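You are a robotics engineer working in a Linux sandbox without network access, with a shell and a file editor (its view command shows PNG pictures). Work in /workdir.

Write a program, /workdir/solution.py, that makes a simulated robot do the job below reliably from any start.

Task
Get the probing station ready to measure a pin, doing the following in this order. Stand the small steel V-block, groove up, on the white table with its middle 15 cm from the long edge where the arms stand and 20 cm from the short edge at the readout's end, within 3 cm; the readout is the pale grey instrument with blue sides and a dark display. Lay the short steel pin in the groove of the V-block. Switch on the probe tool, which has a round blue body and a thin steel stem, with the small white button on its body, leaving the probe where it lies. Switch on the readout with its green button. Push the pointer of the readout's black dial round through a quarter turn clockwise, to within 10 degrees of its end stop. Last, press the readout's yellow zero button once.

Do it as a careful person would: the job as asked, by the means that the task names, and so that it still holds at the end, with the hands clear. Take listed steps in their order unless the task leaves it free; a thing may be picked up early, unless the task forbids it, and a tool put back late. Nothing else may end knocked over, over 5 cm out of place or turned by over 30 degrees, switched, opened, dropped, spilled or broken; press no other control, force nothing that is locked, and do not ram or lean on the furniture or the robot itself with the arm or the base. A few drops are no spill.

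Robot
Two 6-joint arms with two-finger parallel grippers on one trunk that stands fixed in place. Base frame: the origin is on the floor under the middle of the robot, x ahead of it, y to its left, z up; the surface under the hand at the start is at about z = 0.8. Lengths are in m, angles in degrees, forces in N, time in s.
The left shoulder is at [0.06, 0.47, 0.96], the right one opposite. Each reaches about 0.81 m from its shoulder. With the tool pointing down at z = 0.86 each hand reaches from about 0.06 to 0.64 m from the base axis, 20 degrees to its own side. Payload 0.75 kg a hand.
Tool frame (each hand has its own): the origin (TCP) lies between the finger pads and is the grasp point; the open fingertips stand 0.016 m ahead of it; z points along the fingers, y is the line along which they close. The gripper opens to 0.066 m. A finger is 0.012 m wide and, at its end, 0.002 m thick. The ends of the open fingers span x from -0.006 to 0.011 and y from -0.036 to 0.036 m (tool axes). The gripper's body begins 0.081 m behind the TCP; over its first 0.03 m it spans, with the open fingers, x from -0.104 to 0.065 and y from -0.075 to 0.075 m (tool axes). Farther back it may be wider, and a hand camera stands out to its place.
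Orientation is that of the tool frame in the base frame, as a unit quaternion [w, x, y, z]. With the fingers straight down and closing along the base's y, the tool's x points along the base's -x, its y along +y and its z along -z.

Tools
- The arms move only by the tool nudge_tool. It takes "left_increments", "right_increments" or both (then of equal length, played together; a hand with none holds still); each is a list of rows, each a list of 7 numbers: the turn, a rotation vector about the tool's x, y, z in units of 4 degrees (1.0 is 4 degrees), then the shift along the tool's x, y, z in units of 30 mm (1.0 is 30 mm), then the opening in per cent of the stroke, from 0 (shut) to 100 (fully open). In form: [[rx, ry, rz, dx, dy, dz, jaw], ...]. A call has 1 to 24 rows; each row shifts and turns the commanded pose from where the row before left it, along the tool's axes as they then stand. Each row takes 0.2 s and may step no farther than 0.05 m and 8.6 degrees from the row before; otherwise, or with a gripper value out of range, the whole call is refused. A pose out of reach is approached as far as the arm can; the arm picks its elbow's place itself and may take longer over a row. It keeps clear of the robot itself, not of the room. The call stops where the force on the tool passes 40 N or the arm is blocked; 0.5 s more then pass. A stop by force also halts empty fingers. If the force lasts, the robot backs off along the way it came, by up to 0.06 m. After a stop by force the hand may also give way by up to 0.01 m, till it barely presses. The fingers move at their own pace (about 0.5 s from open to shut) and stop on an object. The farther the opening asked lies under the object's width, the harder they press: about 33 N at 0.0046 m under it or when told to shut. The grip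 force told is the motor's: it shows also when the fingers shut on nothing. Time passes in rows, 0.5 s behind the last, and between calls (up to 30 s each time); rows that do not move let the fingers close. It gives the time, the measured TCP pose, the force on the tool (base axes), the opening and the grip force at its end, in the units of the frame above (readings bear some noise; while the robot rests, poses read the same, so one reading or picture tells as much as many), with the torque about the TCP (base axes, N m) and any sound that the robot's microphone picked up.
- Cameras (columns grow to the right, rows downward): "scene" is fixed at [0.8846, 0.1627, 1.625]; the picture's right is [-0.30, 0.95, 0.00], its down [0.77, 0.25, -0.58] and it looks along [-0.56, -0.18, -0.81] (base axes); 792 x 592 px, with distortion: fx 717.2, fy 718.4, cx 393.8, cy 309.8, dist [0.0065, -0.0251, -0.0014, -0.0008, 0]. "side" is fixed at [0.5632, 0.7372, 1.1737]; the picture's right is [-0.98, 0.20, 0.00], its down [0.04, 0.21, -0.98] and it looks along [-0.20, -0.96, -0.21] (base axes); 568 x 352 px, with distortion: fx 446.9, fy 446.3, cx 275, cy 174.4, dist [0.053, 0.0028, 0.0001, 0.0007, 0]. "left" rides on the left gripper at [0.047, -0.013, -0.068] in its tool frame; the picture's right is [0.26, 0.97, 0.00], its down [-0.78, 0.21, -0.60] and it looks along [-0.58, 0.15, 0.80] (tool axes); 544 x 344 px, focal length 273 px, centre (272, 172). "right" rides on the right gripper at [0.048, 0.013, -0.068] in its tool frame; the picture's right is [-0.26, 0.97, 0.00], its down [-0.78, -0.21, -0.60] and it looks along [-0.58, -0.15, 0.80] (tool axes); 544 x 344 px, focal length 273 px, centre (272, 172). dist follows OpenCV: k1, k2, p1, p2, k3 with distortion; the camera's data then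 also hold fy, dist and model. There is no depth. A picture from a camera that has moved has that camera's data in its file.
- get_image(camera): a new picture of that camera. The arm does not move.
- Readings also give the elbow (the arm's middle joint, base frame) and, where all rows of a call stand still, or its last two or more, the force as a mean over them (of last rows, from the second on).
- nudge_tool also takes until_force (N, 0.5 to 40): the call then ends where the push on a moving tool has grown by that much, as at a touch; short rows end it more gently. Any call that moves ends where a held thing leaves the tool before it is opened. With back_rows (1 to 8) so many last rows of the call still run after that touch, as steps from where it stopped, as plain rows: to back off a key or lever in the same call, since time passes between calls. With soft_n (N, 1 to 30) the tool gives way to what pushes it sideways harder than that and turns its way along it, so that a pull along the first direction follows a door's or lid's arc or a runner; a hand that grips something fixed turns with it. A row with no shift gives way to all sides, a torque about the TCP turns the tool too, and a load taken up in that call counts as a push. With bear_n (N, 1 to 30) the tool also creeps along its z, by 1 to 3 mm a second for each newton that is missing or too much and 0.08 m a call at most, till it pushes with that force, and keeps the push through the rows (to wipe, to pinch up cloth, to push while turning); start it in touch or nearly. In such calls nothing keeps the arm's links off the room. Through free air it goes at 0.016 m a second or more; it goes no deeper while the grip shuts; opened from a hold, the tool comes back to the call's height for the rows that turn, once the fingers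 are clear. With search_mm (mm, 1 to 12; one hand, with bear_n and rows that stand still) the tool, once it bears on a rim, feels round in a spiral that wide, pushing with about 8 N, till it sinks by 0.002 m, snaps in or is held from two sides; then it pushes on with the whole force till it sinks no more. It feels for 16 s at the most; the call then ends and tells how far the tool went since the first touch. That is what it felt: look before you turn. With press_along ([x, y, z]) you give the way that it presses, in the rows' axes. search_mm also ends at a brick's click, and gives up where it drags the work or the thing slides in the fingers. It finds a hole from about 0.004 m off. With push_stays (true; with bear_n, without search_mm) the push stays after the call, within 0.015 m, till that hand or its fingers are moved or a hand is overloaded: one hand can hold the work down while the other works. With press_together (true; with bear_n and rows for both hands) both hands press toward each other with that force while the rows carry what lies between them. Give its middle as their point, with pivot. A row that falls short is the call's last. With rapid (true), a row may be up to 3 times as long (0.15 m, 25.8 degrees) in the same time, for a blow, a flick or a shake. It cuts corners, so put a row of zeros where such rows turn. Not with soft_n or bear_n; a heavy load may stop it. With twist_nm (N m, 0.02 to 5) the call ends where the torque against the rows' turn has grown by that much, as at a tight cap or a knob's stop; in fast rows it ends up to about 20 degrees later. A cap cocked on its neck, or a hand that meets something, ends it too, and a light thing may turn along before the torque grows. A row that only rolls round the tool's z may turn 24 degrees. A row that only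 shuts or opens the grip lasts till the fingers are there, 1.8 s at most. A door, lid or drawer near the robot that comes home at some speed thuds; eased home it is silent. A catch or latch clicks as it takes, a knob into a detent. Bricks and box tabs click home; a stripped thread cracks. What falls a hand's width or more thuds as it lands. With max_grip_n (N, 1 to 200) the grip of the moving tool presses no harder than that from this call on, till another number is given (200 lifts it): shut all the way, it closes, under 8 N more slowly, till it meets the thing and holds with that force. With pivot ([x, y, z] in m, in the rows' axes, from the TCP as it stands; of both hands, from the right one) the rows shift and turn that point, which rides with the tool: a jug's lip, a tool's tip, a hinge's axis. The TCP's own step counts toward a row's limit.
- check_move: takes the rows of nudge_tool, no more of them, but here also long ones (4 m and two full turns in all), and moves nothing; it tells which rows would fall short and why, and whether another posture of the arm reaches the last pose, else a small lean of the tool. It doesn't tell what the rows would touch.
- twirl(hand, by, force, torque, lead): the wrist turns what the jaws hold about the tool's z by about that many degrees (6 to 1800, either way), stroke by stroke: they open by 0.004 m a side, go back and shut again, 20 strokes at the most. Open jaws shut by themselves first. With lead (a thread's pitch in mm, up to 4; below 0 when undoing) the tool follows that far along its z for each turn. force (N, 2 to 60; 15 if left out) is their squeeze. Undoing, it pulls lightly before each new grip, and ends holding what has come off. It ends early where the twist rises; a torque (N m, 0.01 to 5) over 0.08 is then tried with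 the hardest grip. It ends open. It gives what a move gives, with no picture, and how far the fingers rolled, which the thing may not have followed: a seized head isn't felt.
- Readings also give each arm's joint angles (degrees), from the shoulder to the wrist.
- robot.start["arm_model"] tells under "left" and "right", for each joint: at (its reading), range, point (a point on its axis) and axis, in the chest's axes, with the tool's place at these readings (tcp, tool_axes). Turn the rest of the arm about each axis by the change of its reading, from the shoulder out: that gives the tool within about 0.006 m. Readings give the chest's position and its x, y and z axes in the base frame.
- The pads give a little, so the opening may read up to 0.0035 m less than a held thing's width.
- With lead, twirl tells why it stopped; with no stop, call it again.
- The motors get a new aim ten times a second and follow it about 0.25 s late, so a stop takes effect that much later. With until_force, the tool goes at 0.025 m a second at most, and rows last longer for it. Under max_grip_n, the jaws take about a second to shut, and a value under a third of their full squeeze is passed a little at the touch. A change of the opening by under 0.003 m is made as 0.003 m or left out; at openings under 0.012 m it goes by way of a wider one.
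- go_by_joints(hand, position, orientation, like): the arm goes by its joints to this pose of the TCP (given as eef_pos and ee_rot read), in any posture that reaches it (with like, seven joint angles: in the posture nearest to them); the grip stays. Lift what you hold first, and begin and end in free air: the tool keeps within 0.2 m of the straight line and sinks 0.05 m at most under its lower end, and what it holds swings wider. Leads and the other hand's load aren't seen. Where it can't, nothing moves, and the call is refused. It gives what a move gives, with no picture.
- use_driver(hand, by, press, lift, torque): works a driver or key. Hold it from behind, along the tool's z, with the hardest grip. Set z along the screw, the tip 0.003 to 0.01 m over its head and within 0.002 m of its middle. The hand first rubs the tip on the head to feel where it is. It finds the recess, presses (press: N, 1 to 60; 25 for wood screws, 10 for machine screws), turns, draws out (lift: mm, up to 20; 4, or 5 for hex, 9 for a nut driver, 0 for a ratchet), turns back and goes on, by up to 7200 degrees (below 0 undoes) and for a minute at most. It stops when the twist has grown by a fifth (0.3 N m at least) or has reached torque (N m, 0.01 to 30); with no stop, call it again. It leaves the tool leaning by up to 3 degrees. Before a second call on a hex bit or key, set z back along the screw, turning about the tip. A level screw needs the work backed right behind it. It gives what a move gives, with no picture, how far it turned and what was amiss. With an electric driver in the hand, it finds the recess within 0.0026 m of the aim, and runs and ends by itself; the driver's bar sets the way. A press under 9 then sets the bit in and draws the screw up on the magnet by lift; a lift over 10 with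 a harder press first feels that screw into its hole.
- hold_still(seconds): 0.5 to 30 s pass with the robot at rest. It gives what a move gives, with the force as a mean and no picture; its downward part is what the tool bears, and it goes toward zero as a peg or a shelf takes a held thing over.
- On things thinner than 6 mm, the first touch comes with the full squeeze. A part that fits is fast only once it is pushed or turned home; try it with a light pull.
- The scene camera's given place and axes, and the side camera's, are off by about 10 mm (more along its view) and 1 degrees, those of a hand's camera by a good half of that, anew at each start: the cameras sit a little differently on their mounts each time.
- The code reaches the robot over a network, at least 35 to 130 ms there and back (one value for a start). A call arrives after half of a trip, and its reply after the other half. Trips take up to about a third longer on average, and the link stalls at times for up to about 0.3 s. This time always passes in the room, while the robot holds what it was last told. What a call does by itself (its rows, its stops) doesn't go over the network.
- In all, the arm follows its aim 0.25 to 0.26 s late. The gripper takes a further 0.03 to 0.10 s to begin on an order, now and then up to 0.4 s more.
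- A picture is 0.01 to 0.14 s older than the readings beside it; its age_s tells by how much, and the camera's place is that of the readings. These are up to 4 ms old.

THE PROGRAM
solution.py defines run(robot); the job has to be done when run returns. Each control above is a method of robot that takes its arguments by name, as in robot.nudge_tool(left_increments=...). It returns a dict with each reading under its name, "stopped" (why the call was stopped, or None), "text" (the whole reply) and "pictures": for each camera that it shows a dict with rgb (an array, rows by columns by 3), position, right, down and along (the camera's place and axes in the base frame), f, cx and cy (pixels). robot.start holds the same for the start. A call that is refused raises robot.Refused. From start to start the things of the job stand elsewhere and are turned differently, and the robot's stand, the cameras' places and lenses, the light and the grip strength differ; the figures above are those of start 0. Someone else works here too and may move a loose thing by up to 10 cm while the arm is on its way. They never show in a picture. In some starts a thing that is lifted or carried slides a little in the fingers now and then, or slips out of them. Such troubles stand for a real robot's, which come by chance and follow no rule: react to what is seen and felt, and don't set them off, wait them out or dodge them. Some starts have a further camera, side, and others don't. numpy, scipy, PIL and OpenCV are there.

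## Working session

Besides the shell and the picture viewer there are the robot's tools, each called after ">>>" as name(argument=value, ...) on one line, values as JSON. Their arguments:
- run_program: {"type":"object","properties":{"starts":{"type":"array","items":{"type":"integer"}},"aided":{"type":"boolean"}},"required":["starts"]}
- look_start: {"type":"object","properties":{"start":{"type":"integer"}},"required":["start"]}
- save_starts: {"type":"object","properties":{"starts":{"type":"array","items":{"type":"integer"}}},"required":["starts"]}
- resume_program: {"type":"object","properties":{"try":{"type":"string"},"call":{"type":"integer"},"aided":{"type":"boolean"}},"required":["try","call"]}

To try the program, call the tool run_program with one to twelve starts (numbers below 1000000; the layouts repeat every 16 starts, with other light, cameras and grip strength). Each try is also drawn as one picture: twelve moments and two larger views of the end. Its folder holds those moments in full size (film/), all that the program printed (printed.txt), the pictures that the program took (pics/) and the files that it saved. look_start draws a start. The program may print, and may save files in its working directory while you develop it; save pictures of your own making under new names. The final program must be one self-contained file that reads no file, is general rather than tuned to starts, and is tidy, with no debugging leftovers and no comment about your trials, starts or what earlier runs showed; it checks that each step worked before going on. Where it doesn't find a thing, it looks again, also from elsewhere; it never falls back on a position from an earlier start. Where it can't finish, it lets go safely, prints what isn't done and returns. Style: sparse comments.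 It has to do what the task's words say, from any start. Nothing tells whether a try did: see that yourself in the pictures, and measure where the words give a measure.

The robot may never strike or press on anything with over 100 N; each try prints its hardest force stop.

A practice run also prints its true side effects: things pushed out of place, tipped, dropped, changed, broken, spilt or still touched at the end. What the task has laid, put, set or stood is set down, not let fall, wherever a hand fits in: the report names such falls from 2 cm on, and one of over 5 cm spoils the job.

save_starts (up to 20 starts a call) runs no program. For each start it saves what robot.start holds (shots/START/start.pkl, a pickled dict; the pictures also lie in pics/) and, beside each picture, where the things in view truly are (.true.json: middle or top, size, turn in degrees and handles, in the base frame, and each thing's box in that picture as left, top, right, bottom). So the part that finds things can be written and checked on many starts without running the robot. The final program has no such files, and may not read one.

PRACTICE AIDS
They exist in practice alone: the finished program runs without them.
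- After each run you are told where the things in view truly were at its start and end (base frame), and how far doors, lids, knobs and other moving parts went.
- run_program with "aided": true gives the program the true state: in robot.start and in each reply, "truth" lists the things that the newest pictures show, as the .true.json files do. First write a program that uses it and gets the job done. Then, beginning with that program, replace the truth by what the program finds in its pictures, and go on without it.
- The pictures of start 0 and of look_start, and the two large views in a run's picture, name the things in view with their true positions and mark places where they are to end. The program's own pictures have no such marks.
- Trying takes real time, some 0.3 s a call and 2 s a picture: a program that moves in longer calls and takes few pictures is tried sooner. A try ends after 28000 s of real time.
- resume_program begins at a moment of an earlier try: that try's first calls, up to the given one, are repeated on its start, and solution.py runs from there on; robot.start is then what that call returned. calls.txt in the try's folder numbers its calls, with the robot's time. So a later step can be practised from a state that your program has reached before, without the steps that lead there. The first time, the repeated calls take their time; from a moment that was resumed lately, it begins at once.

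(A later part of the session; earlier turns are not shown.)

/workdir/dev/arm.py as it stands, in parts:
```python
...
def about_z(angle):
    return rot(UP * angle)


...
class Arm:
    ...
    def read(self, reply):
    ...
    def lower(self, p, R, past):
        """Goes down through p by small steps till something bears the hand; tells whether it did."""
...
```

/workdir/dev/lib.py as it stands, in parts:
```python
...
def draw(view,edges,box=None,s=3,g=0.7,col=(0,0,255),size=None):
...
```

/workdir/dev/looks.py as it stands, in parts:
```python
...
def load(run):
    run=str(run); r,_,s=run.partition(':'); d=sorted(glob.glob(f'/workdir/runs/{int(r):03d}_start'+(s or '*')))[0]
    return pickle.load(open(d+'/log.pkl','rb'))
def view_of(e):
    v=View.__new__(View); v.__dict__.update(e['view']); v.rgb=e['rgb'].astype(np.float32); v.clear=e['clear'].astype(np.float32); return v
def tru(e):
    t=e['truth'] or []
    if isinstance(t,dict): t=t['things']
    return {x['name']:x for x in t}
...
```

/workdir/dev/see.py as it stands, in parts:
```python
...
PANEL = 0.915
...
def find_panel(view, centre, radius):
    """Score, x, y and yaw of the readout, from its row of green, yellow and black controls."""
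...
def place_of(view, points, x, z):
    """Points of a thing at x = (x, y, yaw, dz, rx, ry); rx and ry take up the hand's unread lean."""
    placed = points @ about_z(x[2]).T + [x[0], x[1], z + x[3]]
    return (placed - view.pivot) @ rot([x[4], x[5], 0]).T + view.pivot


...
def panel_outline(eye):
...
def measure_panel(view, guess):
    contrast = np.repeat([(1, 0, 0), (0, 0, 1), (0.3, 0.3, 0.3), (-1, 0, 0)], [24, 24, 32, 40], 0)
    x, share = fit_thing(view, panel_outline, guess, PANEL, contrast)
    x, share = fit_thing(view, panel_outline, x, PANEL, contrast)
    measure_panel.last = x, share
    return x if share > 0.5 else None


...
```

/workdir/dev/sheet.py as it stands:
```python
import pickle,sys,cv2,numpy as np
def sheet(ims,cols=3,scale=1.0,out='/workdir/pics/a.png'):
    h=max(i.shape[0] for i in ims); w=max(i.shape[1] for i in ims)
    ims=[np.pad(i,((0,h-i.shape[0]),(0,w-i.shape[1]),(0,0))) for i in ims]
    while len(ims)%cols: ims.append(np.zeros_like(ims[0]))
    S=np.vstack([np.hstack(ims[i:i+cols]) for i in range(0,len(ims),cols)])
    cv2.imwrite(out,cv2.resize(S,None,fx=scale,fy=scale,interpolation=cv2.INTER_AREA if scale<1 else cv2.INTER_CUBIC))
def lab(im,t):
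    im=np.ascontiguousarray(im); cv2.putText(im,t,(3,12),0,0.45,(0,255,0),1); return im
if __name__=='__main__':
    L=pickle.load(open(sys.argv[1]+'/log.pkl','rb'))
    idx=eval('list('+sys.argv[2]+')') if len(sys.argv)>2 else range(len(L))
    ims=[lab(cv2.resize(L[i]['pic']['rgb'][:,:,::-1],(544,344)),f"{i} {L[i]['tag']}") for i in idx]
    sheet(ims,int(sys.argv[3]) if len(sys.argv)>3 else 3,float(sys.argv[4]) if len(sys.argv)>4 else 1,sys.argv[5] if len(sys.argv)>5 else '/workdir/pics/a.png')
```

```bash
cd /workdir; cat dev/dbg.py dev/looks.py; for s in 3 8 2; do echo == $s; cat runs/016_start$s/printed.txt | head; grep -v '^push' runs/016_start$s/trace.txt | cut -c1-170 | tail -22; done
```

```text
import pickle, time, traceback
np.set_printoptions(precision=4, suppress=True, linewidth=200)
LOG, LINES, MOVES = [], [], []
def say(*a):
    LINES.append(' '.join(str(x) for x in a))
def _wrapf(name, fmt):
    f = globals()[name]
    def g(*a, **k):
        r = f(*a, **k)
        say('   ', name, f'#{len(LOG) - 1}', fmt(g, r))
        if LOG: LOG[-1].setdefault('calls', []).append((name, [x for x in a if not isinstance(x, View) and not callable(x)], r))
        return r
    globals()[name] = g
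_S = np.array([1000, 1000, 57.3, 1000, 57.3, 57.3])
_x = lambda x: None if x is None else (x * _S).round(1)
_wrapf('measure_block', lambda g, r: f'{_x(g.last[0])} share {g.last[1]:.2f}')
_wrapf('measure_pin', lambda g, r: f'{_x(r)} {g.last[:2, 0].round(2)}')
_wrapf('measure_panel', lambda g, r: f'{_x(g.last[0])} share {g.last[1]:.2f}')
_wrapf('dial_angle', lambda g, r: f'{None if r is None else round(np.degrees(r))} {g.last[0]:.3f}')
_wrapf('pin_in_groove', lambda g, r: f'{r} {g.last:.2f}')
_wrapf('find_probe', lambda g, r: r)
_wrapf('find_panel', lambda g, r: r)
_wrapf('find_corner', lambda g, r: r)
def _wrapm(cls, name, fmt):
    f = getattr(cls, name)
    def g(self, *a, **k):
        r = f(self, *a, **k)
        t = fmt(self, a, r)
        if t: say(t)
        return r
    setattr(cls, name, g)
def _look(h, a, v):
    LOG.append(dict(side=h.side, rgb=v.rgb.astype(np.uint8), view={k: x for k, x in v.__dict__.items() if k not in ('rgb', 'clear')}, clear=v.clear.astype(np.uint8), p=h.p, R=h.R, q=h.q, opening=h.opening, truth=h.reply.get('truth'), told=h.told, mount=h.mount, time=h.reply['time']))
    return f'  look #{len(LOG) - 1} {h.side} t={h.reply["time"]} mount {((h.mount[0] - h.told[0]) * 1000).round(1)} {h.mount_share:.2f}'
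_wrapm(Hand, 'look', _look)
_st = lambda h: f'q {np.degrees(h.q).round(0)} F {h.force.round(0)} op {h.opening}' + (' CLICK' if 'click' in h.reply['text'] else '') + (' THUD' if 'thud' in h.reply['text'] else '') + (f' STOP {h.reply["stopped"][:150]}' if h.reply['stopped'] else '')
_wrapm(Arm, 'line', lambda h, a, r: f'      line {h.side[0]} {a[0].round(3)} err {((h.p - a[0]) * 1000).round(1)} {_st(h)}')
_wrapm(Arm, 'travel', lambda h, a, r: f'      travel {h.side[0]} {a[0].round(3)} err {((h.p - a[0]) * 1000).round(1)} {_st(h)}')
_wrapm(Arm, 'jump', lambda h, a, r: None if r else f'      jump {_st(h)}')
def _push(h, a, r):
    j = JOBS[-1]; T = about_z(j.panel[2]); n = (h.p + h.R @ (NOSE + [0, h.opening / 2, 0]) - j.on_panel(0 * UP)) @ T * 1000
    return f'      push {(a[2] @ T)[:2].round()} nose {n.round(1)}' + (' CLICK' if 'click' in h.reply['text'] else '')
JOBS = []
_wrapm(Job, '__init__', lambda j, a, r: JOBS.append(j))
_wrapm(Job, 'face_panel', lambda j, a, r: f'FACE {r[0].side} tilt {np.degrees(np.arccos(-r[1][2, 2])):.0f} heading {np.degrees(np.arctan2(r[1][1, 2], r[1][0, 2]) - j.panel[2]):.0f} y-up {r[1][2, 1]:.2f}')
_wrapm(Arm, 'push', _push)
_wrapm(Arm, 'grip', lambda h, a, r: f'      grip {a[0]} -> {h.opening}')
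_mv = lambda j, a, m: m and f'PLAN {m.hand.side} tilt {np.degrees(m.tilt):.0f} turn {np.degrees(m.turn):.0f} heading {np.degrees(m.heading):.0f} to {m.target[:2].round(3)} cost {j.cost:.1f}'
_wrapm(Job, 'search', lambda j, a, r: f'SEARCH {a[0]} {r}')
_wrapm(Job, 'plan_block', _mv)
_wrapm(Job, 'plan_pin', _mv)
_wrapm(Job, 'survey', lambda j, a, r: f'SURVEY goal {j.goal} shift {j.shift} block {_x(j.block)} pin {_x(j.pin)} probe {j.probe}')
for _n in ('stand_block', 'lay_pin', 'switch_probe', 'switch_readout', 'turn_dial', 'zero'):
    _wrapm(Job, _n, lambda j, a, r, n=_n: f'DONE {n} t={max(h.reply["time"] for h in j.hands)}')
_nudge = Arm.read
def _read(h, reply):
    if reply.get('stopped'): say('      STOPPED', h.side, reply['stopped'][:200])
    _nudge(h, reply)
    if hasattr(h, 'command'): MOVES.append(dict(side=h.side, command=h.command, q=h.q, p=h.p, R=h.R, force=h.force, moment=reply[h.side + '_moment'], opening=h.opening, line=len(LINES), time=reply['time']))
Arm.read = _read
_run = run
def run(robot):
    try:
        _run(robot)
    except Exception:
        print(traceback.format_exc()[-900:])
    finally:
        pickle.dump(LOG, open('log.pkl', 'wb'))
        pickle.dump(MOVES, open('moves.pkl', 'wb'))
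        open('trace.txt', 'w').write('\n'.join(LINES) + '\n')
        print('stops', sum('STOP' in l for l in LINES), 'looks', len(LOG), 'plans', sum(l.startswith('PLAN') for l in LINES), [l for l in LINES if l.startswith('DONE')][-1:])
exec(open('/workdir/dev/lib.py').read())
import glob
def load(run):
    run=str(run); r,_,s=run.partition(':'); d=sorted(glob.glob(f'/workdir/runs/{int(r):03d}_start'+(s or '*')))[0]
    return pickle.load(open(d+'/log.pkl','rb'))
def view_of(e):
    v=View.__new__(View); v.__dict__.update(e['view']); v.rgb=e['rgb'].astype(np.float32); v.clear=e['clear'].astype(np.float32); return v
def tru(e):
    t=e['truth'] or []
    if isinstance(t,dict): t=t['things']
    return {x['name']:x for x in t}
def overlay(e):
    v=view_of(e); E=[]
    for name,a,r in e.get('calls',[]):
        if r is None: continue
        if name in('measure_block','measure_pin','measure_panel'):
            o,z={'measure_block':(block_outline,TABLE),'measure_pin':(pin_outline,TABLE),'measure_panel':(panel_outline,PANEL)}[name]
            E.append(place_of(v,o((v.p-[r[0],r[1],z])@about_z(r[2])),r,z))
        if name=='find_probe': E.append(circle(r[1],0.006,16))
        if name=='find_corner': E+= [segment(r[0],r[0]+0.08*heading(r[1]),10,0),segment(r[0],r[0]+0.08*heading(r[1]-np.pi/2),10,0)]
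    return draw(v,np.concatenate(E) if E else np.zeros((1,2,3)),(0,0,544,344),1,g=0.8)
if __name__=='__main__':
    ims=[]
    for run in sys.argv[1].split(','):
        L=load(run); idx=eval('list('+sys.argv[2]+')')
        ims+=[lab(overlay(L[i]),f'{run}:{i}') for i in idx if i<len(L)]
    sheet(ims,int(sys.argv[3]),float(sys.argv[4]))
== 3
Stopped: the readout's controls were not found. Not done: switch on the readout, turn the dial, press the zero button.
stops 0 looks 17 plans 5 ['DONE switch_probe t=143.9']
      line l [0.52  0.204 1.   ] err [ 1.3 -1.1  0.9] q [30. 24. 69. -0. 71. -0.] F [ -2.   1. -10.] op 0.0656
      travel l [0.553 0.164 1.   ] err [ 0.9 -0.1  1.3] q [  38.   17.   97.  -63.   20. -114.] F [ 15. -12.  -3.] op 0.0656
      grip 0.066 -> 0.0656
      line l [0.553 0.164 0.991] err [ 1.1 -1.1  2.2] q [  38.   18.   98.  -66.   20. -111.] F [ 2. -2.  6.] op 0.0656
  look #13 left t=150.5 mount [ 0.3  0.6 -1. ] 1.00
    find_panel #13 [ 0.4179  0.5931  0.0606 -1.8064]
    measure_panel #13 [ 587.9   64.3 -105.5    0.6   -0.9   -0.2] share 0.23
      grip 0.066 -> 0.0656
      line l [0.541 0.169 1.006] err [ 0.3 -1.6  1.3] q [  39.   15.   99.  -63.   21. -114.] F [ 15. -10.  -4.] op 0.0656
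  look #14 left t=151.8 mount [ 0.3  0.6 -1. ] 1.00
    find_panel #14 [ 0.408   0.5911  0.0586 -1.7802]
    measure_panel #14 [ 585.6   60.  -103.     0.3   -0.3   -0.9] share 0.23
      grip 0.066 -> 0.0656
      line l [0.528 0.173 1.021] err [ 0.  -1.   2.9] q [  39.   11.  101.  -59.   22. -118.] F [ 14. -10.  -3.] op 0.0656
  look #15 left t=153.2 mount [ 0.3  0.6 -1. ] 1.00
    find_panel #15 [ 0.3887  0.5871  0.0606 -1.8064]
      grip 0.066 -> 0.0656
      line l [0.516 0.177 1.036] err [ 0.2 -1.1  2. ] q [  40.    8.  102.  -57.   24. -120.] F [ 14. -10.  -3.] op 0.0656
  look #16 left t=154.5 mount [ 0.3  0.6 -1. ] 1.00
    find_panel #16 [0.7467 0.6591 0.0946 0.1047]
    measure_panel #16 [654.5  99.1   2.9   0.2  -1.3   0.2] share 0.30
      travel l [0.28 0.47 1.14] err [1.4 0.3 4.2] q [ -0. -25.  98.   0. 105.  -0.] F [ 9. -1.  7.] op 0.0656
== 8
Stopped: the readout's controls were not found. Not done: switch on the readout, turn the dial, press the zero button.
stops 0 looks 19 plans 4 ['DONE switch_probe t=111.5']
    measure_panel #14 [639.6  61.7  -3.9   0.9   1.   -0.8] share 0.34
      grip 0.066 -> 0.066
      line l [0.526 0.174 1.025] err [-0.3 -0.2  0.1] q [  36.    9.  103.  -47.   15. -135.] F [13. -8. -5.] op 0.066
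  look #15 left t=126.2 mount [-1.2  1.8  5.5] 0.99
    find_panel #15 [ 0.8989  0.645   0.0649 -0.0785]
    measure_panel #15 [646.8  61.3  -5.   -1.1   1.4  -0.6] share 0.61
      grip 0.066 -> 0.066
      line l [0.591 0.203 0.954] err [-2.1  0.7 -1.7] q [  28.   22.   99.  -74.    4. -112.] F [-12.   7.   6.] op 0.066
  look #16 left t=128.3 mount [-1.2  1.8  5.5] 0.99
    measure_panel #16 [648.   60.5  -3.9  -1.1   2.5  -1.4] share 0.31
      grip 0.066 -> 0.066
      line l [0.521 0.181 1.038] err [-0.8  0.5  1.3] q [  36.    7.  103.  -42.   16. -141.] F [ 14. -11.  -2.] op 0.066
  look #17 left t=130.3 mount [-1.2  1.8  5.5] 0.99
    find_panel #17 [ 0.8893  0.6488  0.0673 -0.0524]
    measure_panel #17 [642.6  62.4  -3.4   1.2   2.4  -2.3] share 0.73
      grip 0.066 -> 0.066
      line l [0.584 0.204 0.957] err [-1.7 -1.2 -0.2] q [  29.   21.  101.  -75.    5. -110.] F [-11.   4.   6.] op 0.066
  look #18 left t=132.5 mount [-1.2  1.8  5.5] 0.99
    measure_panel #18 [643.7  60.7  -3.8  -1.2   2.3  -1.7] share 0.35
      line l [0.582 0.203 0.996] err [-0.3  3.8 -1.1] q [  28.   17.   98.  -30.    9. -156.] F [ 2. -0. -8.] op 0.066
      line l [0.582 0.207 1.   ] err [-1.1  1.4 -0.9] q [  28.   16.   98.  -28.   10. -158.] F [-0.  1. -9.] op 0.066
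      travel l [0.28 0.47 1.14] err [1.4 0.6 0.4] q [ -0. -24.  98.  -0. 106.  -0.] F [10. -2.  6.] op 0.066
== 2
  File "solution.py", line 199, in travel
    if self.jump(self.lead(q, self.q, self.neutral(q))[1]):
       ~~~~~~~~~^^^^^^^^^^^^^^^^^^^^^^^^^^^^^^^^^^^^^^^^^^
  File "solution.py", line 1242, in g
    r = f(self, *a, **k)
  File "solution.py", line 144, in jump
    self.read(self.robot.go_by_joints(hand=self.side, position=p.tolist(), orientation=[w, x, y, z],
              ~~~~~~~~~~~~~~~~~~~~~~~^^^^^^^^^^^^^^^^^^^^^^^^^^^^^^^^^^^^^^^^^^^^^^^^^^^^^^^^^^^^^^^
                                      like=np.insert(np.degrees(self.command), 2, 0.0).tolist()))
                                      ^^^^^^^^^^^^^^^^^^^^^^^^^^^^^^^^^^^^^^^^^^^^^^^^^^^^^^^^^^
  look #18 left t=186.2 mount [ 2.3 -0.4 -4.2] 0.96
    measure_panel #18 [654.8  65.2  -5.1  -0.6   2.4   0.4] share 0.57
    dial_angle #18 89 0.501
DONE turn_dial t=186.2
      grip 0.066 -> 0.0658
      line l [0.6   0.151 0.947] err [-0.4 -0.4  0.1] q [  34.   29.   90.  -68.   11. -114.] F [ 8. -7. -7.] op 0.0658
  look #19 left t=188.0 mount [ 2.3 -0.4 -4.2] 0.96
    measure_panel #19 [652.   64.7  -2.8  -4.9   1.6  -2.1] share 0.66
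      grip 0 -> 0.0
      line l [0.638 0.135 0.936] err [-0.3  0.4 -2. ] q [  33.   37.   78.  -51.   13. -131.] F [-13.  10.   3.] op 0.0
      line l [0.638 0.135 0.936] err [ 0.8  0.7 -0.1] q [  33.   37.   77.  -50.   13. -132.] F [ 1. -0. -9.] op 0.0
      line l [0.638 0.135 0.923] err [ 1.1 -0.8  6.3] q [  33.   38.   78.  -57.   12. -125.] F [ 2. -3.  7.] op 0.0 CLICK
      line l [0.638 0.135 0.949] err [-0.4  0.1 -0.2] q [  33.   36.   77.  -45.   14. -138.] F [ 2.  0. -8.] op 0.0
      line l [0.637 0.135 0.988] err [-0.2 -0.3 -0.3] q [  33.   33.   74.  -32.   19. -151.] F [ 5. -2. -8.] op 0.0
      line l [0.637 0.135 1.   ] err [-0.5  0.6  0.2] q [  33.   32.   73.  -30.   20. -154.] F [ 2. -1. -8.] op 0.0
      travel l [0.515 0.143 1.   ] err [0.8 0.1 1.7] q [  42.   14.  102.  -67.   19. -111.] F [ 12. -11.  -2.] op 0.0
      grip 0.066 -> 0.0658
      line l [0.515 0.143 0.98 ] err [0.5 0.  0.1] q [  42.   16.  104.  -78.   17. -100.] F [-2.  1.  2.] op 0.0658
  look #20 left t=203.5 mount [ 2.3 -0.4 -4.2] 0.96
DONE zero t=203.5
      line l [0.516 0.143 1.02 ] err [-0.9 -0.9  0.1] q [  42.   12.  100.  -58.   20. -120.] F [ 2. -0. -8.] op 0.0658
      line l [0.515 0.142 1.02 ] err [-0.3  0.2  0.9] q [  42.   12.  101.  -59.   20. -120.] F [ 3. -0. -8.] op 0.0658
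```

```bash
cd /workdir; cat dev/lib.py; export OMP_NUM_THREADS=1; python3 dev/looks.py 16:3,16:8 'range(13,19)' 4 0.85
```

```text
import sys,pickle,json,os
sys.path.insert(0,'/workdir/dev')
for f in ('arm','cam','see','hand','job'):
    if os.path.exists(f'/workdir/dev/{f}.py'): exec(compile(open(f'/workdir/dev/{f}.py').read(),f,'exec'))
from sheet import sheet,lab
np.set_printoptions(precision=4, suppress=True, linewidth=200)
def qmat(q): return Rotation.from_quat([q[1],q[2],q[3],q[0]]).as_matrix()
def start(s): return pickle.load(open(f'/workdir/shots/{s}/start.pkl','rb'))
def truth(s):
    T={}
    for c in start(s)['pictures']:
        for t in json.load(open(f'/workdir/shots/{s}/pics/000_{c}.true.json'))['things']: T[t['name']]=t
    return T
def draw(view,edges,box=None,s=3,g=0.7,col=(0,0,255),size=None):
    px=view.project(edges[:,0])
    if box is None:
        c=(px.min(0)+px.max(0))/2; r=max((px.max(0)-px.min(0)).max()/2*1.25,12)
        box=(c[0]-r,c[1]-r,2*r,2*r)
    if size: s=size/box[2]
    M=np.array([[s,0,-box[0]*s],[0,s,-box[1]*s]],float)
    im=cv2.warpAffine((255*(view.rgb[:,:,::-1]/255)**g).astype(np.uint8),M,(int(round(box[2]*s)),int(round(box[3]*s))),flags=cv2.INTER_CUBIC)
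    for p in px: cv2.circle(im,tuple(int(v) for v in np.clip((p-box[:2])*s*8,-1e5,1e5)),8,col,-1,cv2.LINE_AA,3)
    return im
```

View /workdir/pics/a.png

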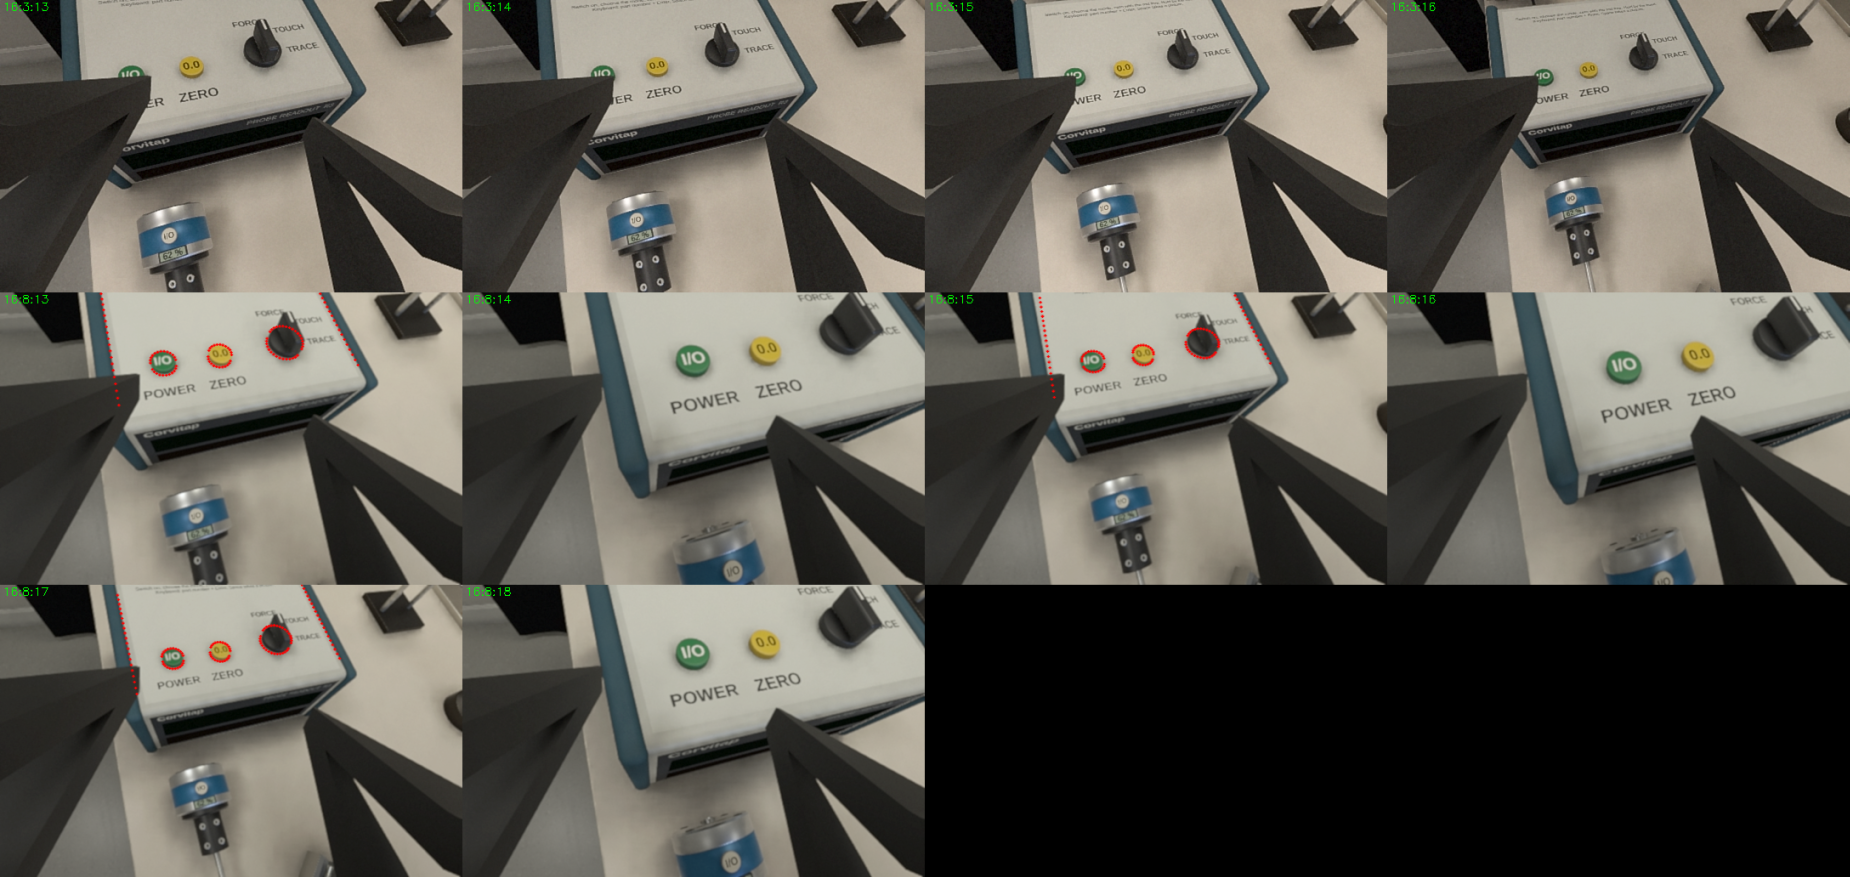

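```bash
cd /workdir; export OMP_NUM_THREADS=1; cat > /tmp/p1.py <<'EOF'
__name__='x'
exec(open('/workdir/dev/looks.py').read())
ims=[]
for run,i in (('16:8',14),('16:8',16),('16:2',18),('16:2',19)):
    e=load(run)[i]; v=view_of(e)
    name,a,r=[c for c in e['calls'] if c[0]=='measure_panel'][0]
    measure_panel(v,a[0]); x,sh=measure_panel.last
    print(run,i,a[0],x,sh)
    t=tru(e); print({k:t[k] for k in t if 'readout' in k.lower()})
    E=place_of(v,panel_outline((v.p-[x[0],x[1],PANEL])@about_z(x[2])),x,PANEL)
    ims.append(draw(v,E,(60,0,484,200),2,g=0.8))
sheet(ims,2,1.0)
EOF
python3 /tmp/p1.py
```

```text
16:8 14 [ 0.641   0.0609 -0.0624  0.0011  0.0452 -0.0397] [ 0.6396  0.0617 -0.068   0.0009  0.018  -0.014 ] 0.34335242545250616
{'table readout end': {'name': 'table readout end', 'top': [0.38, -0.08, 0.8], 'size': [0.4, 0.22], 'yaw': -90.0}, 'readout power button': {'name': 'readout power button', 'centre': [0.647, 0.191, 0.918], 'handles': [[0.647, 0.191, 0.92]], 'moves': 'slides', 'axis': [0.0, 0.0, -1.0], 'now': -0.0, 'shut_open': [0.0, 0.002]}, 'readout mode dial': {'name': 'readout mode dial', 'centre': [0.652, 0.078, 0.924], 'handles': [[0.652, 0.078, 0.929]], 'moves': 'turns', 'axis': [0.0, 0.0, -1.0], 'pivot': [0.652, 0.078, 0.915], 'now': 0.0, 'shut_open': [0.0, 90.0]}, 'readout zero button': {'name': 'readout zero button', 'centre': [0.647, 0.143, 0.918], 'handles': [[0.647, 0.143, 0.92]], 'moves': 'slides', 'axis': [0.0, 0.0, -1.0], 'now': -0.0, 'shut_open': [0.0, 0.002]}, 'probe readout': {'name': 'probe readout', 'centre': [0.68, 0.12, 0.857], 'size': [0.24, 0.17, 0.115], 'yaw': -90.0, 'tilt': 0, 'foot_top_z': [0.8, 0.915]}, 'probe readout cord': {'name': 'probe readout cord', 'centre': [0.853, 0.2, 0.814], 'corners': [[0.919, 0.19, 0.82], [0.793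, 0.23, 0.807], [0.767, 0.21, 0.82], [0.919, 0.188, 0.834]], 'top_z': 0.848}, 'probe readout plug': {'name': 'probe readout plug', 'centre': [0.928, 0.19, 0.878], 'size': [0.036, 0.04, 0.043], 'yaw': -90.0, 'tilt': 90, 'foot_top_z': [0.858, 0.898]}}
16:8 16 [ 0.6468  0.0613 -0.0865 -0.0011  0.0244 -0.0102] [ 0.648   0.0605 -0.0679 -0.0011  0.0436 -0.0244] 0.3149864047181372
{'table readout end': {'name': 'table readout end', 'top': [0.38, -0.08, 0.8], 'size': [0.4, 0.22], 'yaw': -90.0}, 'readout power button': {'name': 'readout power button', 'centre': [0.647, 0.191, 0.918], 'handles': [[0.647, 0.191, 0.92]], 'moves': 'slides', 'axis': [0.0, 0.0, -1.0], 'now': -0.0, 'shut_open': [0.0, 0.002]}, 'readout mode dial': {'name': 'readout mode dial', 'centre': [0.652, 0.078, 0.924], 'handles': [[0.652, 0.078, 0.929]], 'moves': 'turns', 'axis': [0.0, 0.0, -1.0], 'pivot': [0.652, 0.078, 0.915], 'now': 0.0, 'shut_open': [0.0, 90.0]}, 'readout zero button': {'name': 'readout zero button', 'centre': [0.647, 0.143, 0.918], 'handles': [[0.647, 0.143, 0.92]], 'moves': 'slides', 'axis': [0.0, 0.0, -1.0], 'now': -0.0, 'shut_open': [0.0, 0.002]}, 'probe readout': {'name': 'probe readout', 'centre': [0.68, 0.12, 0.857], 'size': [0.24, 0.17, 0.115], 'yaw': -90.0, 'tilt': 0, 'foot_top_z': [0.8, 0.915]}, 'probe readout cord': {'name': 'probe readout cord', 'centre': [0.853, 0.2, 0.814], 'corners': [[0.919, 0.19, 0.82], [0.793, 0.23, 0.807], [0.767, 0.21, 0.82], [0.919, 0.188, 0.834]], 'top_z': 0.848}, 'probe readout plug': {'name': 'probe readout plug', 'centre': [0.928, 0.19, 0.878], 'size': [0.036, 0.04, 0.043], 'yaw': -90.0, 'tilt': 90, 'foot_top_z': [0.858, 0.898]}}
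16:2 18 [ 0.6506  0.0654 -0.0321  0.0012  0.0715 -0.0568] [ 0.6548  0.0652 -0.0891 -0.0006  0.0412  0.007 ] 0.5702209440867105
{'table readout end': {'name': 'table readout end', 'top': [0.38, -0.08, 0.8], 'size': [0.4, 0.22], 'yaw': -90.0}, 'readout power button': {'name': 'readout power button', 'centre': [0.647, 0.191, 0.918], 'handles': [[0.647, 0.191, 0.92]], 'moves': 'slides', 'axis': [0.0, 0.0, -1.0], 'now': -0.0, 'shut_open': [0.0, 0.002]}, 'readout mode dial': {'name': 'readout mode dial', 'centre': [0.652, 0.078, 0.924], 'handles': [[0.652, 0.078, 0.929]], 'moves': 'turns', 'axis': [0.0, 0.0, -1.0], 'pivot': [0.652, 0.078, 0.915], 'now': 90.0, 'shut_open': [0.0, 90.0]}, 'readout zero button': {'name': 'readout zero button', 'centre': [0.647, 0.143, 0.918], 'handles': [[0.647, 0.143, 0.92]], 'moves': 'slides', 'axis': [0.0, 0.0, -1.0], 'now': -0.0, 'shut_open': [0.0, 0.002]}, 'probe readout': {'name': 'probe readout', 'centre': [0.68, 0.12, 0.857], 'size': [0.24, 0.17, 0.115], 'yaw': -90.0, 'tilt': 0, 'foot_top_z': [0.8, 0.915]}}
16:2 19 [ 0.6548  0.0652 -0.0891 -0.0006  0.0412  0.007 ] [ 0.652   0.0647 -0.0489 -0.0049  0.0277 -0.0362] 0.6639877918154694
{'table readout end': {'name': 'table readout end', 'top': [0.38, -0.08, 0.8], 'size': [0.4, 0.22], 'yaw': -90.0}, 'readout power button': {'name': 'readout power button', 'centre': [0.647, 0.191, 0.918], 'handles': [[0.647, 0.191, 0.92]], 'moves': 'slides', 'axis': [0.0, 0.0, -1.0], 'now': -0.0, 'shut_open': [0.0, 0.002]}, 'readout mode dial': {'name': 'readout mode dial', 'centre': [0.652, 0.078, 0.924], 'handles': [[0.652, 0.078, 0.929]], 'moves': 'turns', 'axis': [0.0, 0.0, -1.0], 'pivot': [0.652, 0.078, 0.915], 'now': 90.0, 'shut_open': [0.0, 90.0]}, 'readout zero button': {'name': 'readout zero button', 'centre':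 [0.647, 0.143, 0.918], 'handles': [[0.647, 0.143, 0.92]], 'moves': 'slides', 'axis': [0.0, 0.0, -1.0], 'now': -0.0, 'shut_open': [0.0, 0.002]}, 'probe readout': {'name': 'probe readout', 'centre': [0.68, 0.12, 0.857], 'size': [0.24, 0.17, 0.115], 'yaw': -90.0, 'tilt': 0, 'foot_top_z': [0.8, 0.915]}}
```

View /workdir/pics/a.png

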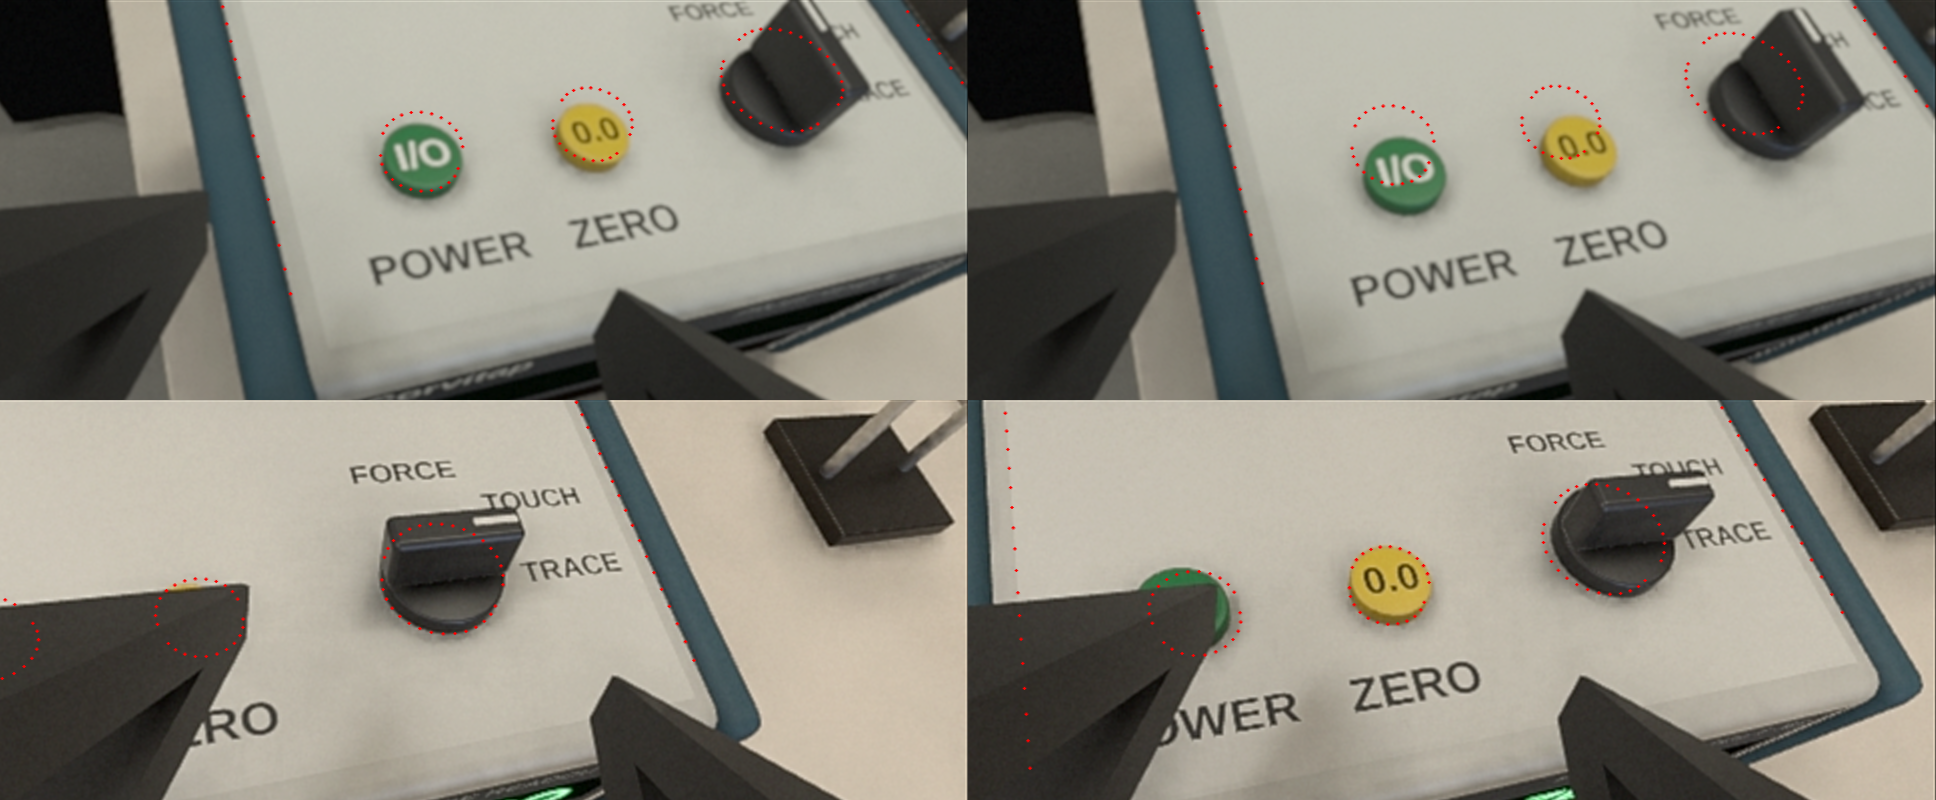

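```bash
cd /workdir; export OMP_NUM_THREADS=1; cat > /tmp/p2.py <<'EOF'
__name__='x'
exec(open('/workdir/dev/looks.py').read())
data=[]
for d in sorted(glob.glob('/workdir/runs/01[0-6]_start*')):
    if not os.path.exists(d+'/log.pkl'): continue
    for i,e in enumerate(pickle.load(open(d+'/log.pkl','rb'))):
        if any(c[0] in('measure_panel','find_panel') for c in e.get('calls',[])):
            data.append((d.split('/')[-1].replace('_start',':'),i,e))
pickle.dump(data,open('/tmp/panel.pkl','wb'))
print(len(data))
for run,i,e in data:
    v=view_of(e)
    old=[c for c in e['calls'] if c[0]=='measure_panel']
    if not old: continue
    g=old[0][1][0]
    measure_panel(v,g); s0=measure_panel.last[1]
    score,*place=find_panel(v,g,0.16)
    if score<0.55: print(run,i,'old %.2f'%s0,'hidden %.2f'%score); continue
    measure_panel(v,np.r_[place,0,0,0]); x,s1=measure_panel.last
    print(run,i,'old %.2f'%s0,'score %.2f new %.2f'%(score,s1),(x*[1e3,1e3,57,1e3,57,57]).round(1),((x[:3]-place)*[1e3,1e3,57]).round(1))
EOF
python3 /tmp/p2.py | cut -c1-150
```

```text
114
010:0 14 old 0.75 score 0.93 new 0.75 [655.1  80.7  -0.   -1.4   0.1   0.5] [-0.3 -1.6 -3. ]
010:0 15 old 0.66 score 0.92 new 0.66 [654.6  81.2  -0.1  -2.2  -0.5   0.3] [-0.5 -1.5 -1.6]
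010:0 16 old 0.77 score 0.92 new 0.77 [654.3  80.3   0.8  -2.2   0.5  -0.5] [-2.2  1.1 -2.2]
010:0 18 old 0.77 score 0.91 new 0.77 [654.3  80.3   0.7  -2.2   0.5  -0.5] [-0.   1.9 -0.8]
010:0 20 old 0.78 score 0.91 new 0.78 [654.1  80.4   0.7  -2.3   0.5  -0.5] [-0.2  2.2 -0.8]
010:0 22 old 0.78 score 0.91 new 0.78 [654.3  80.6   0.7  -2.5   0.5  -0.5] [-1.8  2.1 -2.3]
010:0 24 old 0.76 score 0.91 new 0.76 [654.4  80.4   0.7  -2.2   0.5  -0.5] [-1.9  1.8 -2.3]
010:0 26 old 0.76 score 0.91 new 0.76 [654.5  80.5   0.7  -2.4   0.5  -0.5] [-1.9  2.1 -2.3]
010:1 14 old 0.80 score 0.94 new 0.80 [665.2  38.    1.9  -1.7  -0.4   0.9] [ 2.2 -0.5 -1.1]
010:1 15 old 0.75 score 0.92 new 0.74 [666.1  36.6   1.9  -2.3  -0.7   0.8] [ 0.9 -3.4 -1. ]
010:1 16 old 0.57 hidden 0.14
010:1 18 old 0.75 hidden 0.24
010:1 19 old 0.70 hidden 0.24
010:5 14 old 0.80 score 0.83 new 0.80 [698.3 245.7  46.9  -0.2   0.5  -0.3] [ 1.6 -2.4 -0.9]
010:5 15 old 0.71 score 0.88 new 0.71 [701.4 245.6  46.6   0.6  -0.1  -0.3] [ 1.2 -2.1 -1.1]
010:5 16 old 0.46 hidden 0.25
010:5 17 old 0.80 score 0.88 new 0.80 [697.8 246.4  46.8  -0.9   0.4  -0.1] [ 2.3 -1.1  0.6]
010:5 18 old 0.72 hidden 0.28
010:5 20 old 0.85 hidden 0.24
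010:5 22 old 0.81 hidden 0.25
010:5 24 old 0.79 hidden 0.25
010:5 25 old 0.64 score 0.91 new 0.50 [699.8 243.4  44.9  -1.8  -0.8  -0.3] [-0.2  1.4  0.1]
011:0 0 old 0.73 score 0.92 new 0.73 [655.   80.7  -0.1  -0.5  -0.6   0.1] [-5.   0.7 -1.6]
011:0 1 old 0.79 hidden 0.35
011:0 2 old 0.79 hidden 0.18
011:5 0 old 0.75 score 0.92 new 0.75 [697.3 246.9  46.8  -0.    0.3  -0.2] [-0.7 -3.1 -2.4]
011:5 1 old 0.53 hidden 0.23
011:5 2 old 0.82 hidden 0.21
012:0 0 old 0.72 score 0.92 new 0.72 [655.1  81.1  -0.   -0.7  -0.7   0.1] [-4.9  1.1 -1.5]
012:0 1 old 0.79 hidden 0.35
013:0 0 old 0.70 score 0.91 new 0.70 [655.1  81.   -0.1  -0.6  -0.7   0.1] [1.1 3.  1.4]
013:0 1 old 0.78 score 0.68 new 0.40 [658.1  80.8   0.5  -1.   -0.3  -0.4] [-5.  -0.2  0.5]
013:0 11 old 0.77 hidden 0.32
014:0 0 old 0.77 score 0.88 new 0.77 [655.   79.4  -0.1  -0.1   0.1   0.4] [-3.   1.4 -6.1]
014:0 1 old 0.83 hidden 0.32
014:0 2 old 0.70 hidden 0.28
014:5 0 old 0.69 score 0.93 new 0.69 [697.4 246.8  46.9   0.8   0.2  -0. ] [-0.6 -1.2 -0.9]
014:5 1 old 0.52 hidden 0.24
014:5 2 old 0.65 hidden 0.23
014:7 0 old 0.68 score 0.87 new 0.68 [687.4 210.8  41.9   5.1   1.   -2.5] [-8.6 -3.2 -1.4]
014:7 1 old 0.40 hidden 0.23
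014:7 2 old 0.49 score 0.92 new 0.49 [698.8 213.5  42.    0.2   0.8  -1.1] [-2.6 -3.2 -1.2]
014:7 3 old 0.50 score 0.89 new 0.50 [697.1 214.   42.8   2.2   1.8  -0.9] [-4.3 -2.8 -0.4]
014:7 4 old 0.70 hidden 0.20
014:7 5 old 0.70 hidden 0.21
014:7 6 old 0.70 hidden 0.21
014:7 7 old 0.70 hidden 0.20
014:7 8 old 0.70 hidden 0.19
014:7 9 old 0.72 hidden 0.20
014:7 10 old 0.74 hidden 0.21
014:7 11 old 0.70 hidden 0.21
015:0 0 old 0.24 score 0.75 new 0.24 [663.8  75.1   5.9  -2.1  -1.    1.3] [ 1.8  1.1 -0. ]
015:0 1 old 0.74 score 0.93 new 0.74 [655.2  79.3   0.1   0.2  -0.1   0.1] [-2.8 -0.7 -2.9]
015:0 2 old 0.83 hidden 0.31
015:0 3 old 0.73 hidden 0.26
015:23 0 old 0.78 score 0.87 new 0.78 [684.7 209.4  41.7   3.5   0.4  -2.2] [-7.3 -2.6 -1.6]
015:23 1 old 0.70 hidden 0.25
015:23 2 old 0.76 hidden 0.24
015:7 0 old 0.51 score 0.85 new 0.51 [691.7 212.4  42.3   3.3   1.5  -0.4] [-2.3 -1.6 -1. ]
015:7 1 old 0.63 hidden 0.22
015:7 2 old 0.53 hidden 0.21
016:10 11 old 0.87 score 0.93 new 0.87 [710.1 138.2   2.1  -1.5  -1.2   0.9] [-0.4  0.6 -2.4]
016:10 12 old 0.73 score 0.92 new 0.74 [712.4 137.7   2.1   0.5  -1.7   2.1] [ 0.3 -0.6 -0.8]
016:10 14 old 0.44 hidden 0.25
016:10 15 old 0.89 score 0.93 new 0.89 [710.5 138.4   1.9  -1.6  -1.3   1.1] [ 0.1  0.7 -2.6]
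016:10 16 old 0.81 hidden 0.24
016:10 17 old 0.65 hidden 0.32
016:10 18 old 0.68 score 0.94 new 0.68 [710.  138.2   2.   -1.   -1.4   0.8] [-0.2  1.9 -1. ]
016:2 14 old 0.74 score 0.92 new 0.74 [648.3  64.5  -2.8   0.8   3.5  -2.1] [-4.1 -4.8 -1.3]
016:2 15 old 0.69 score 0.92 new 0.70 [646.4  65.4  -3.7   0.5   2.1   0.1] [ 2.1 -3.1  0.8]
016:2 17 old 0.87 hidden 0.33
016:2 18 old 0.57 hidden 0.27
016:2 19 old 0.66 hidden 0.21
016:3 13 old 0.23 hidden 0.42
016:3 14 old 0.23 hidden 0.41
016:3 16 old 0.30 score 0.75 new 0.30 [654.5  99.1   2.9   0.2  -1.3   0.2] [-4.6  4.5 -3.1]
016:4 11 old 0.79 score 0.93 new 0.79 [649.7  77.8  -0.8   0.3   0.3  -0. ] [-1.2 -0.7 -2.3]
016:4 12 old 0.65 score 0.92 new 0.66 [649.2  79.3  -0.9   1.9  -0.4   1.8] [-0.6 -0.5 -2.4]
016:4 14 old 0.82 score 0.91 new 0.82 [649.9  78.2  -0.1  -0.4   0.7  -1. ] [-5.3 -1.1 -1.6]
016:4 15 old 0.72 score 0.91 new 0.72 [649.9  78.2  -0.   -0.3   0.7  -1.1] [-6.  -2.  -1.5]
016:4 16 old 0.62 score 0.94 new 0.63 [649.5  79.2  -0.7   0.    0.2  -0. ] [1.5 1.  0.8]
016:6 11 old 0.70 score 0.91 new 0.70 [645.1  65.8  -1.6   2.5  -0.8  -0.7] [-5.3  0.5 -3.1]
016:6 12 old 0.69 score 0.89 new 0.70 [642.5  64.   -2.1   0.5  -1.    1. ] [-0.7  0.2 -0.6]
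016:6 14 old 0.40 hidden 0.36
016:6 15 old 0.64 score 0.87 new 0.64 [648.5  60.9  -1.9  -2.2  -1.1  -0.3] [ 2.2  2.9 -0.4]
016:6 16 old 0.70 hidden 0.31
016:6 17 old 0.63 hidden 0.27
016:6 18 old 0.61 hidden 0.46
016:7 11 old 0.73 score 0.82 new 0.73 [686.4 210.6  41.8   4.    0.9  -2.2] [-3.9 -0.   1.5]
016:7 12 old 0.88 score 0.87 new 0.75 [685.2 208.4  41.4   3.4   0.   -0.8] [ 0.8 -0.2  1.1]
016:7 14 old 0.36 hidden 0.23
016:7 15 old 0.57 score 0.90 new 0.57 [695.6 212.9  41.9  -1.7   0.1  -2. ] [-2.9 -1.6  0.1]
016:7 16 old 0.64 hidden 0.23
016:7 17 old 0.66 hidden 0.24
016:7 18 old 0.40 hidden 0.26
016:7 19 old 0.48 score 0.89 new 0.48 [693.1 213.5  42.6   2.1   1.2  -1.1] [-3.9 -0.2 -0.6]
016:7 20 old 0.56 score 0.87 new 0.56 [693.6 212.5  42.5   2.7   1.6  -1.2] [-5.4 -3.3 -0.8]
016:7 21 old 0.53 hidden 0.26
016:8 11 old 0.66 score 0.90 new 0.66 [640.7  62.2  -3.5   1.5   2.7  -2.3] [-1.6 -4.   1. ]
016:8 12 old 0.36 score 0.89 new 0.55 [636.7  62.8  -4.1  -2.    0.2  -1.2] [-2.1 -1.4 -2.6]
016:8 13 old 0.68 score 0.91 new 0.68 [641.   60.9  -3.6   1.1   2.6  -2.3] [-7.8 -3.3 -2.1]
016:8 14 old 0.34 score 0.90 new 0.56 [636.6  62.3  -4.1  -1.7   0.5  -1.4] [-0.4 -2.6 -1.2]
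016:8 15 old 0.61 score 0.90 new 0.61 [646.8  61.3  -4.9  -1.1   1.4  -0.6] [ 1.8 -3.6 -0.5]
016:8 16 old 0.31 score 0.89 new 0.56 [636.7  62.7  -4.2  -1.1   0.4  -1.1] [-0.1 -2.6 -1.2]
016:8 17 old 0.73 score 0.89 new 0.73 [642.6  62.4  -3.4   1.2   2.4  -2.3] [-6.2 -4.9 -0.4]
016:8 18 old 0.35 score 0.90 new 0.53 [637.9  63.3  -3.9  -3.3  -0.7  -0.5] [ 3.2 -1.1  0.6]
016:9 18 old 0.79 score 0.93 new 0.79 [668.   94.    3.4  -1.7  -2.1   1.3] [ 0.1  1.4 -4. ]
016:9 19 old 0.54 score 0.92 new 0.67 [671.7  92.3   3.5  -0.2  -3.1   0.7] [-2.3  2.3 -1. ]
016:9 21 old 0.37 hidden 0.17
016:9 22 old 0.82 score 0.93 new 0.82 [668.1  93.7   3.5  -2.   -2.1   1.4] [ 3.5  2.7 -2.5]
016:9 23 old 0.52 hidden 0.20
016:9 24 old 0.65 hidden 0.20
016:9 25 old 0.65 score 0.95 new 0.66 [668.1  92.5   3.6  -1.1  -2.3   1. ] [ 2.4  2.3 -0.9]
```

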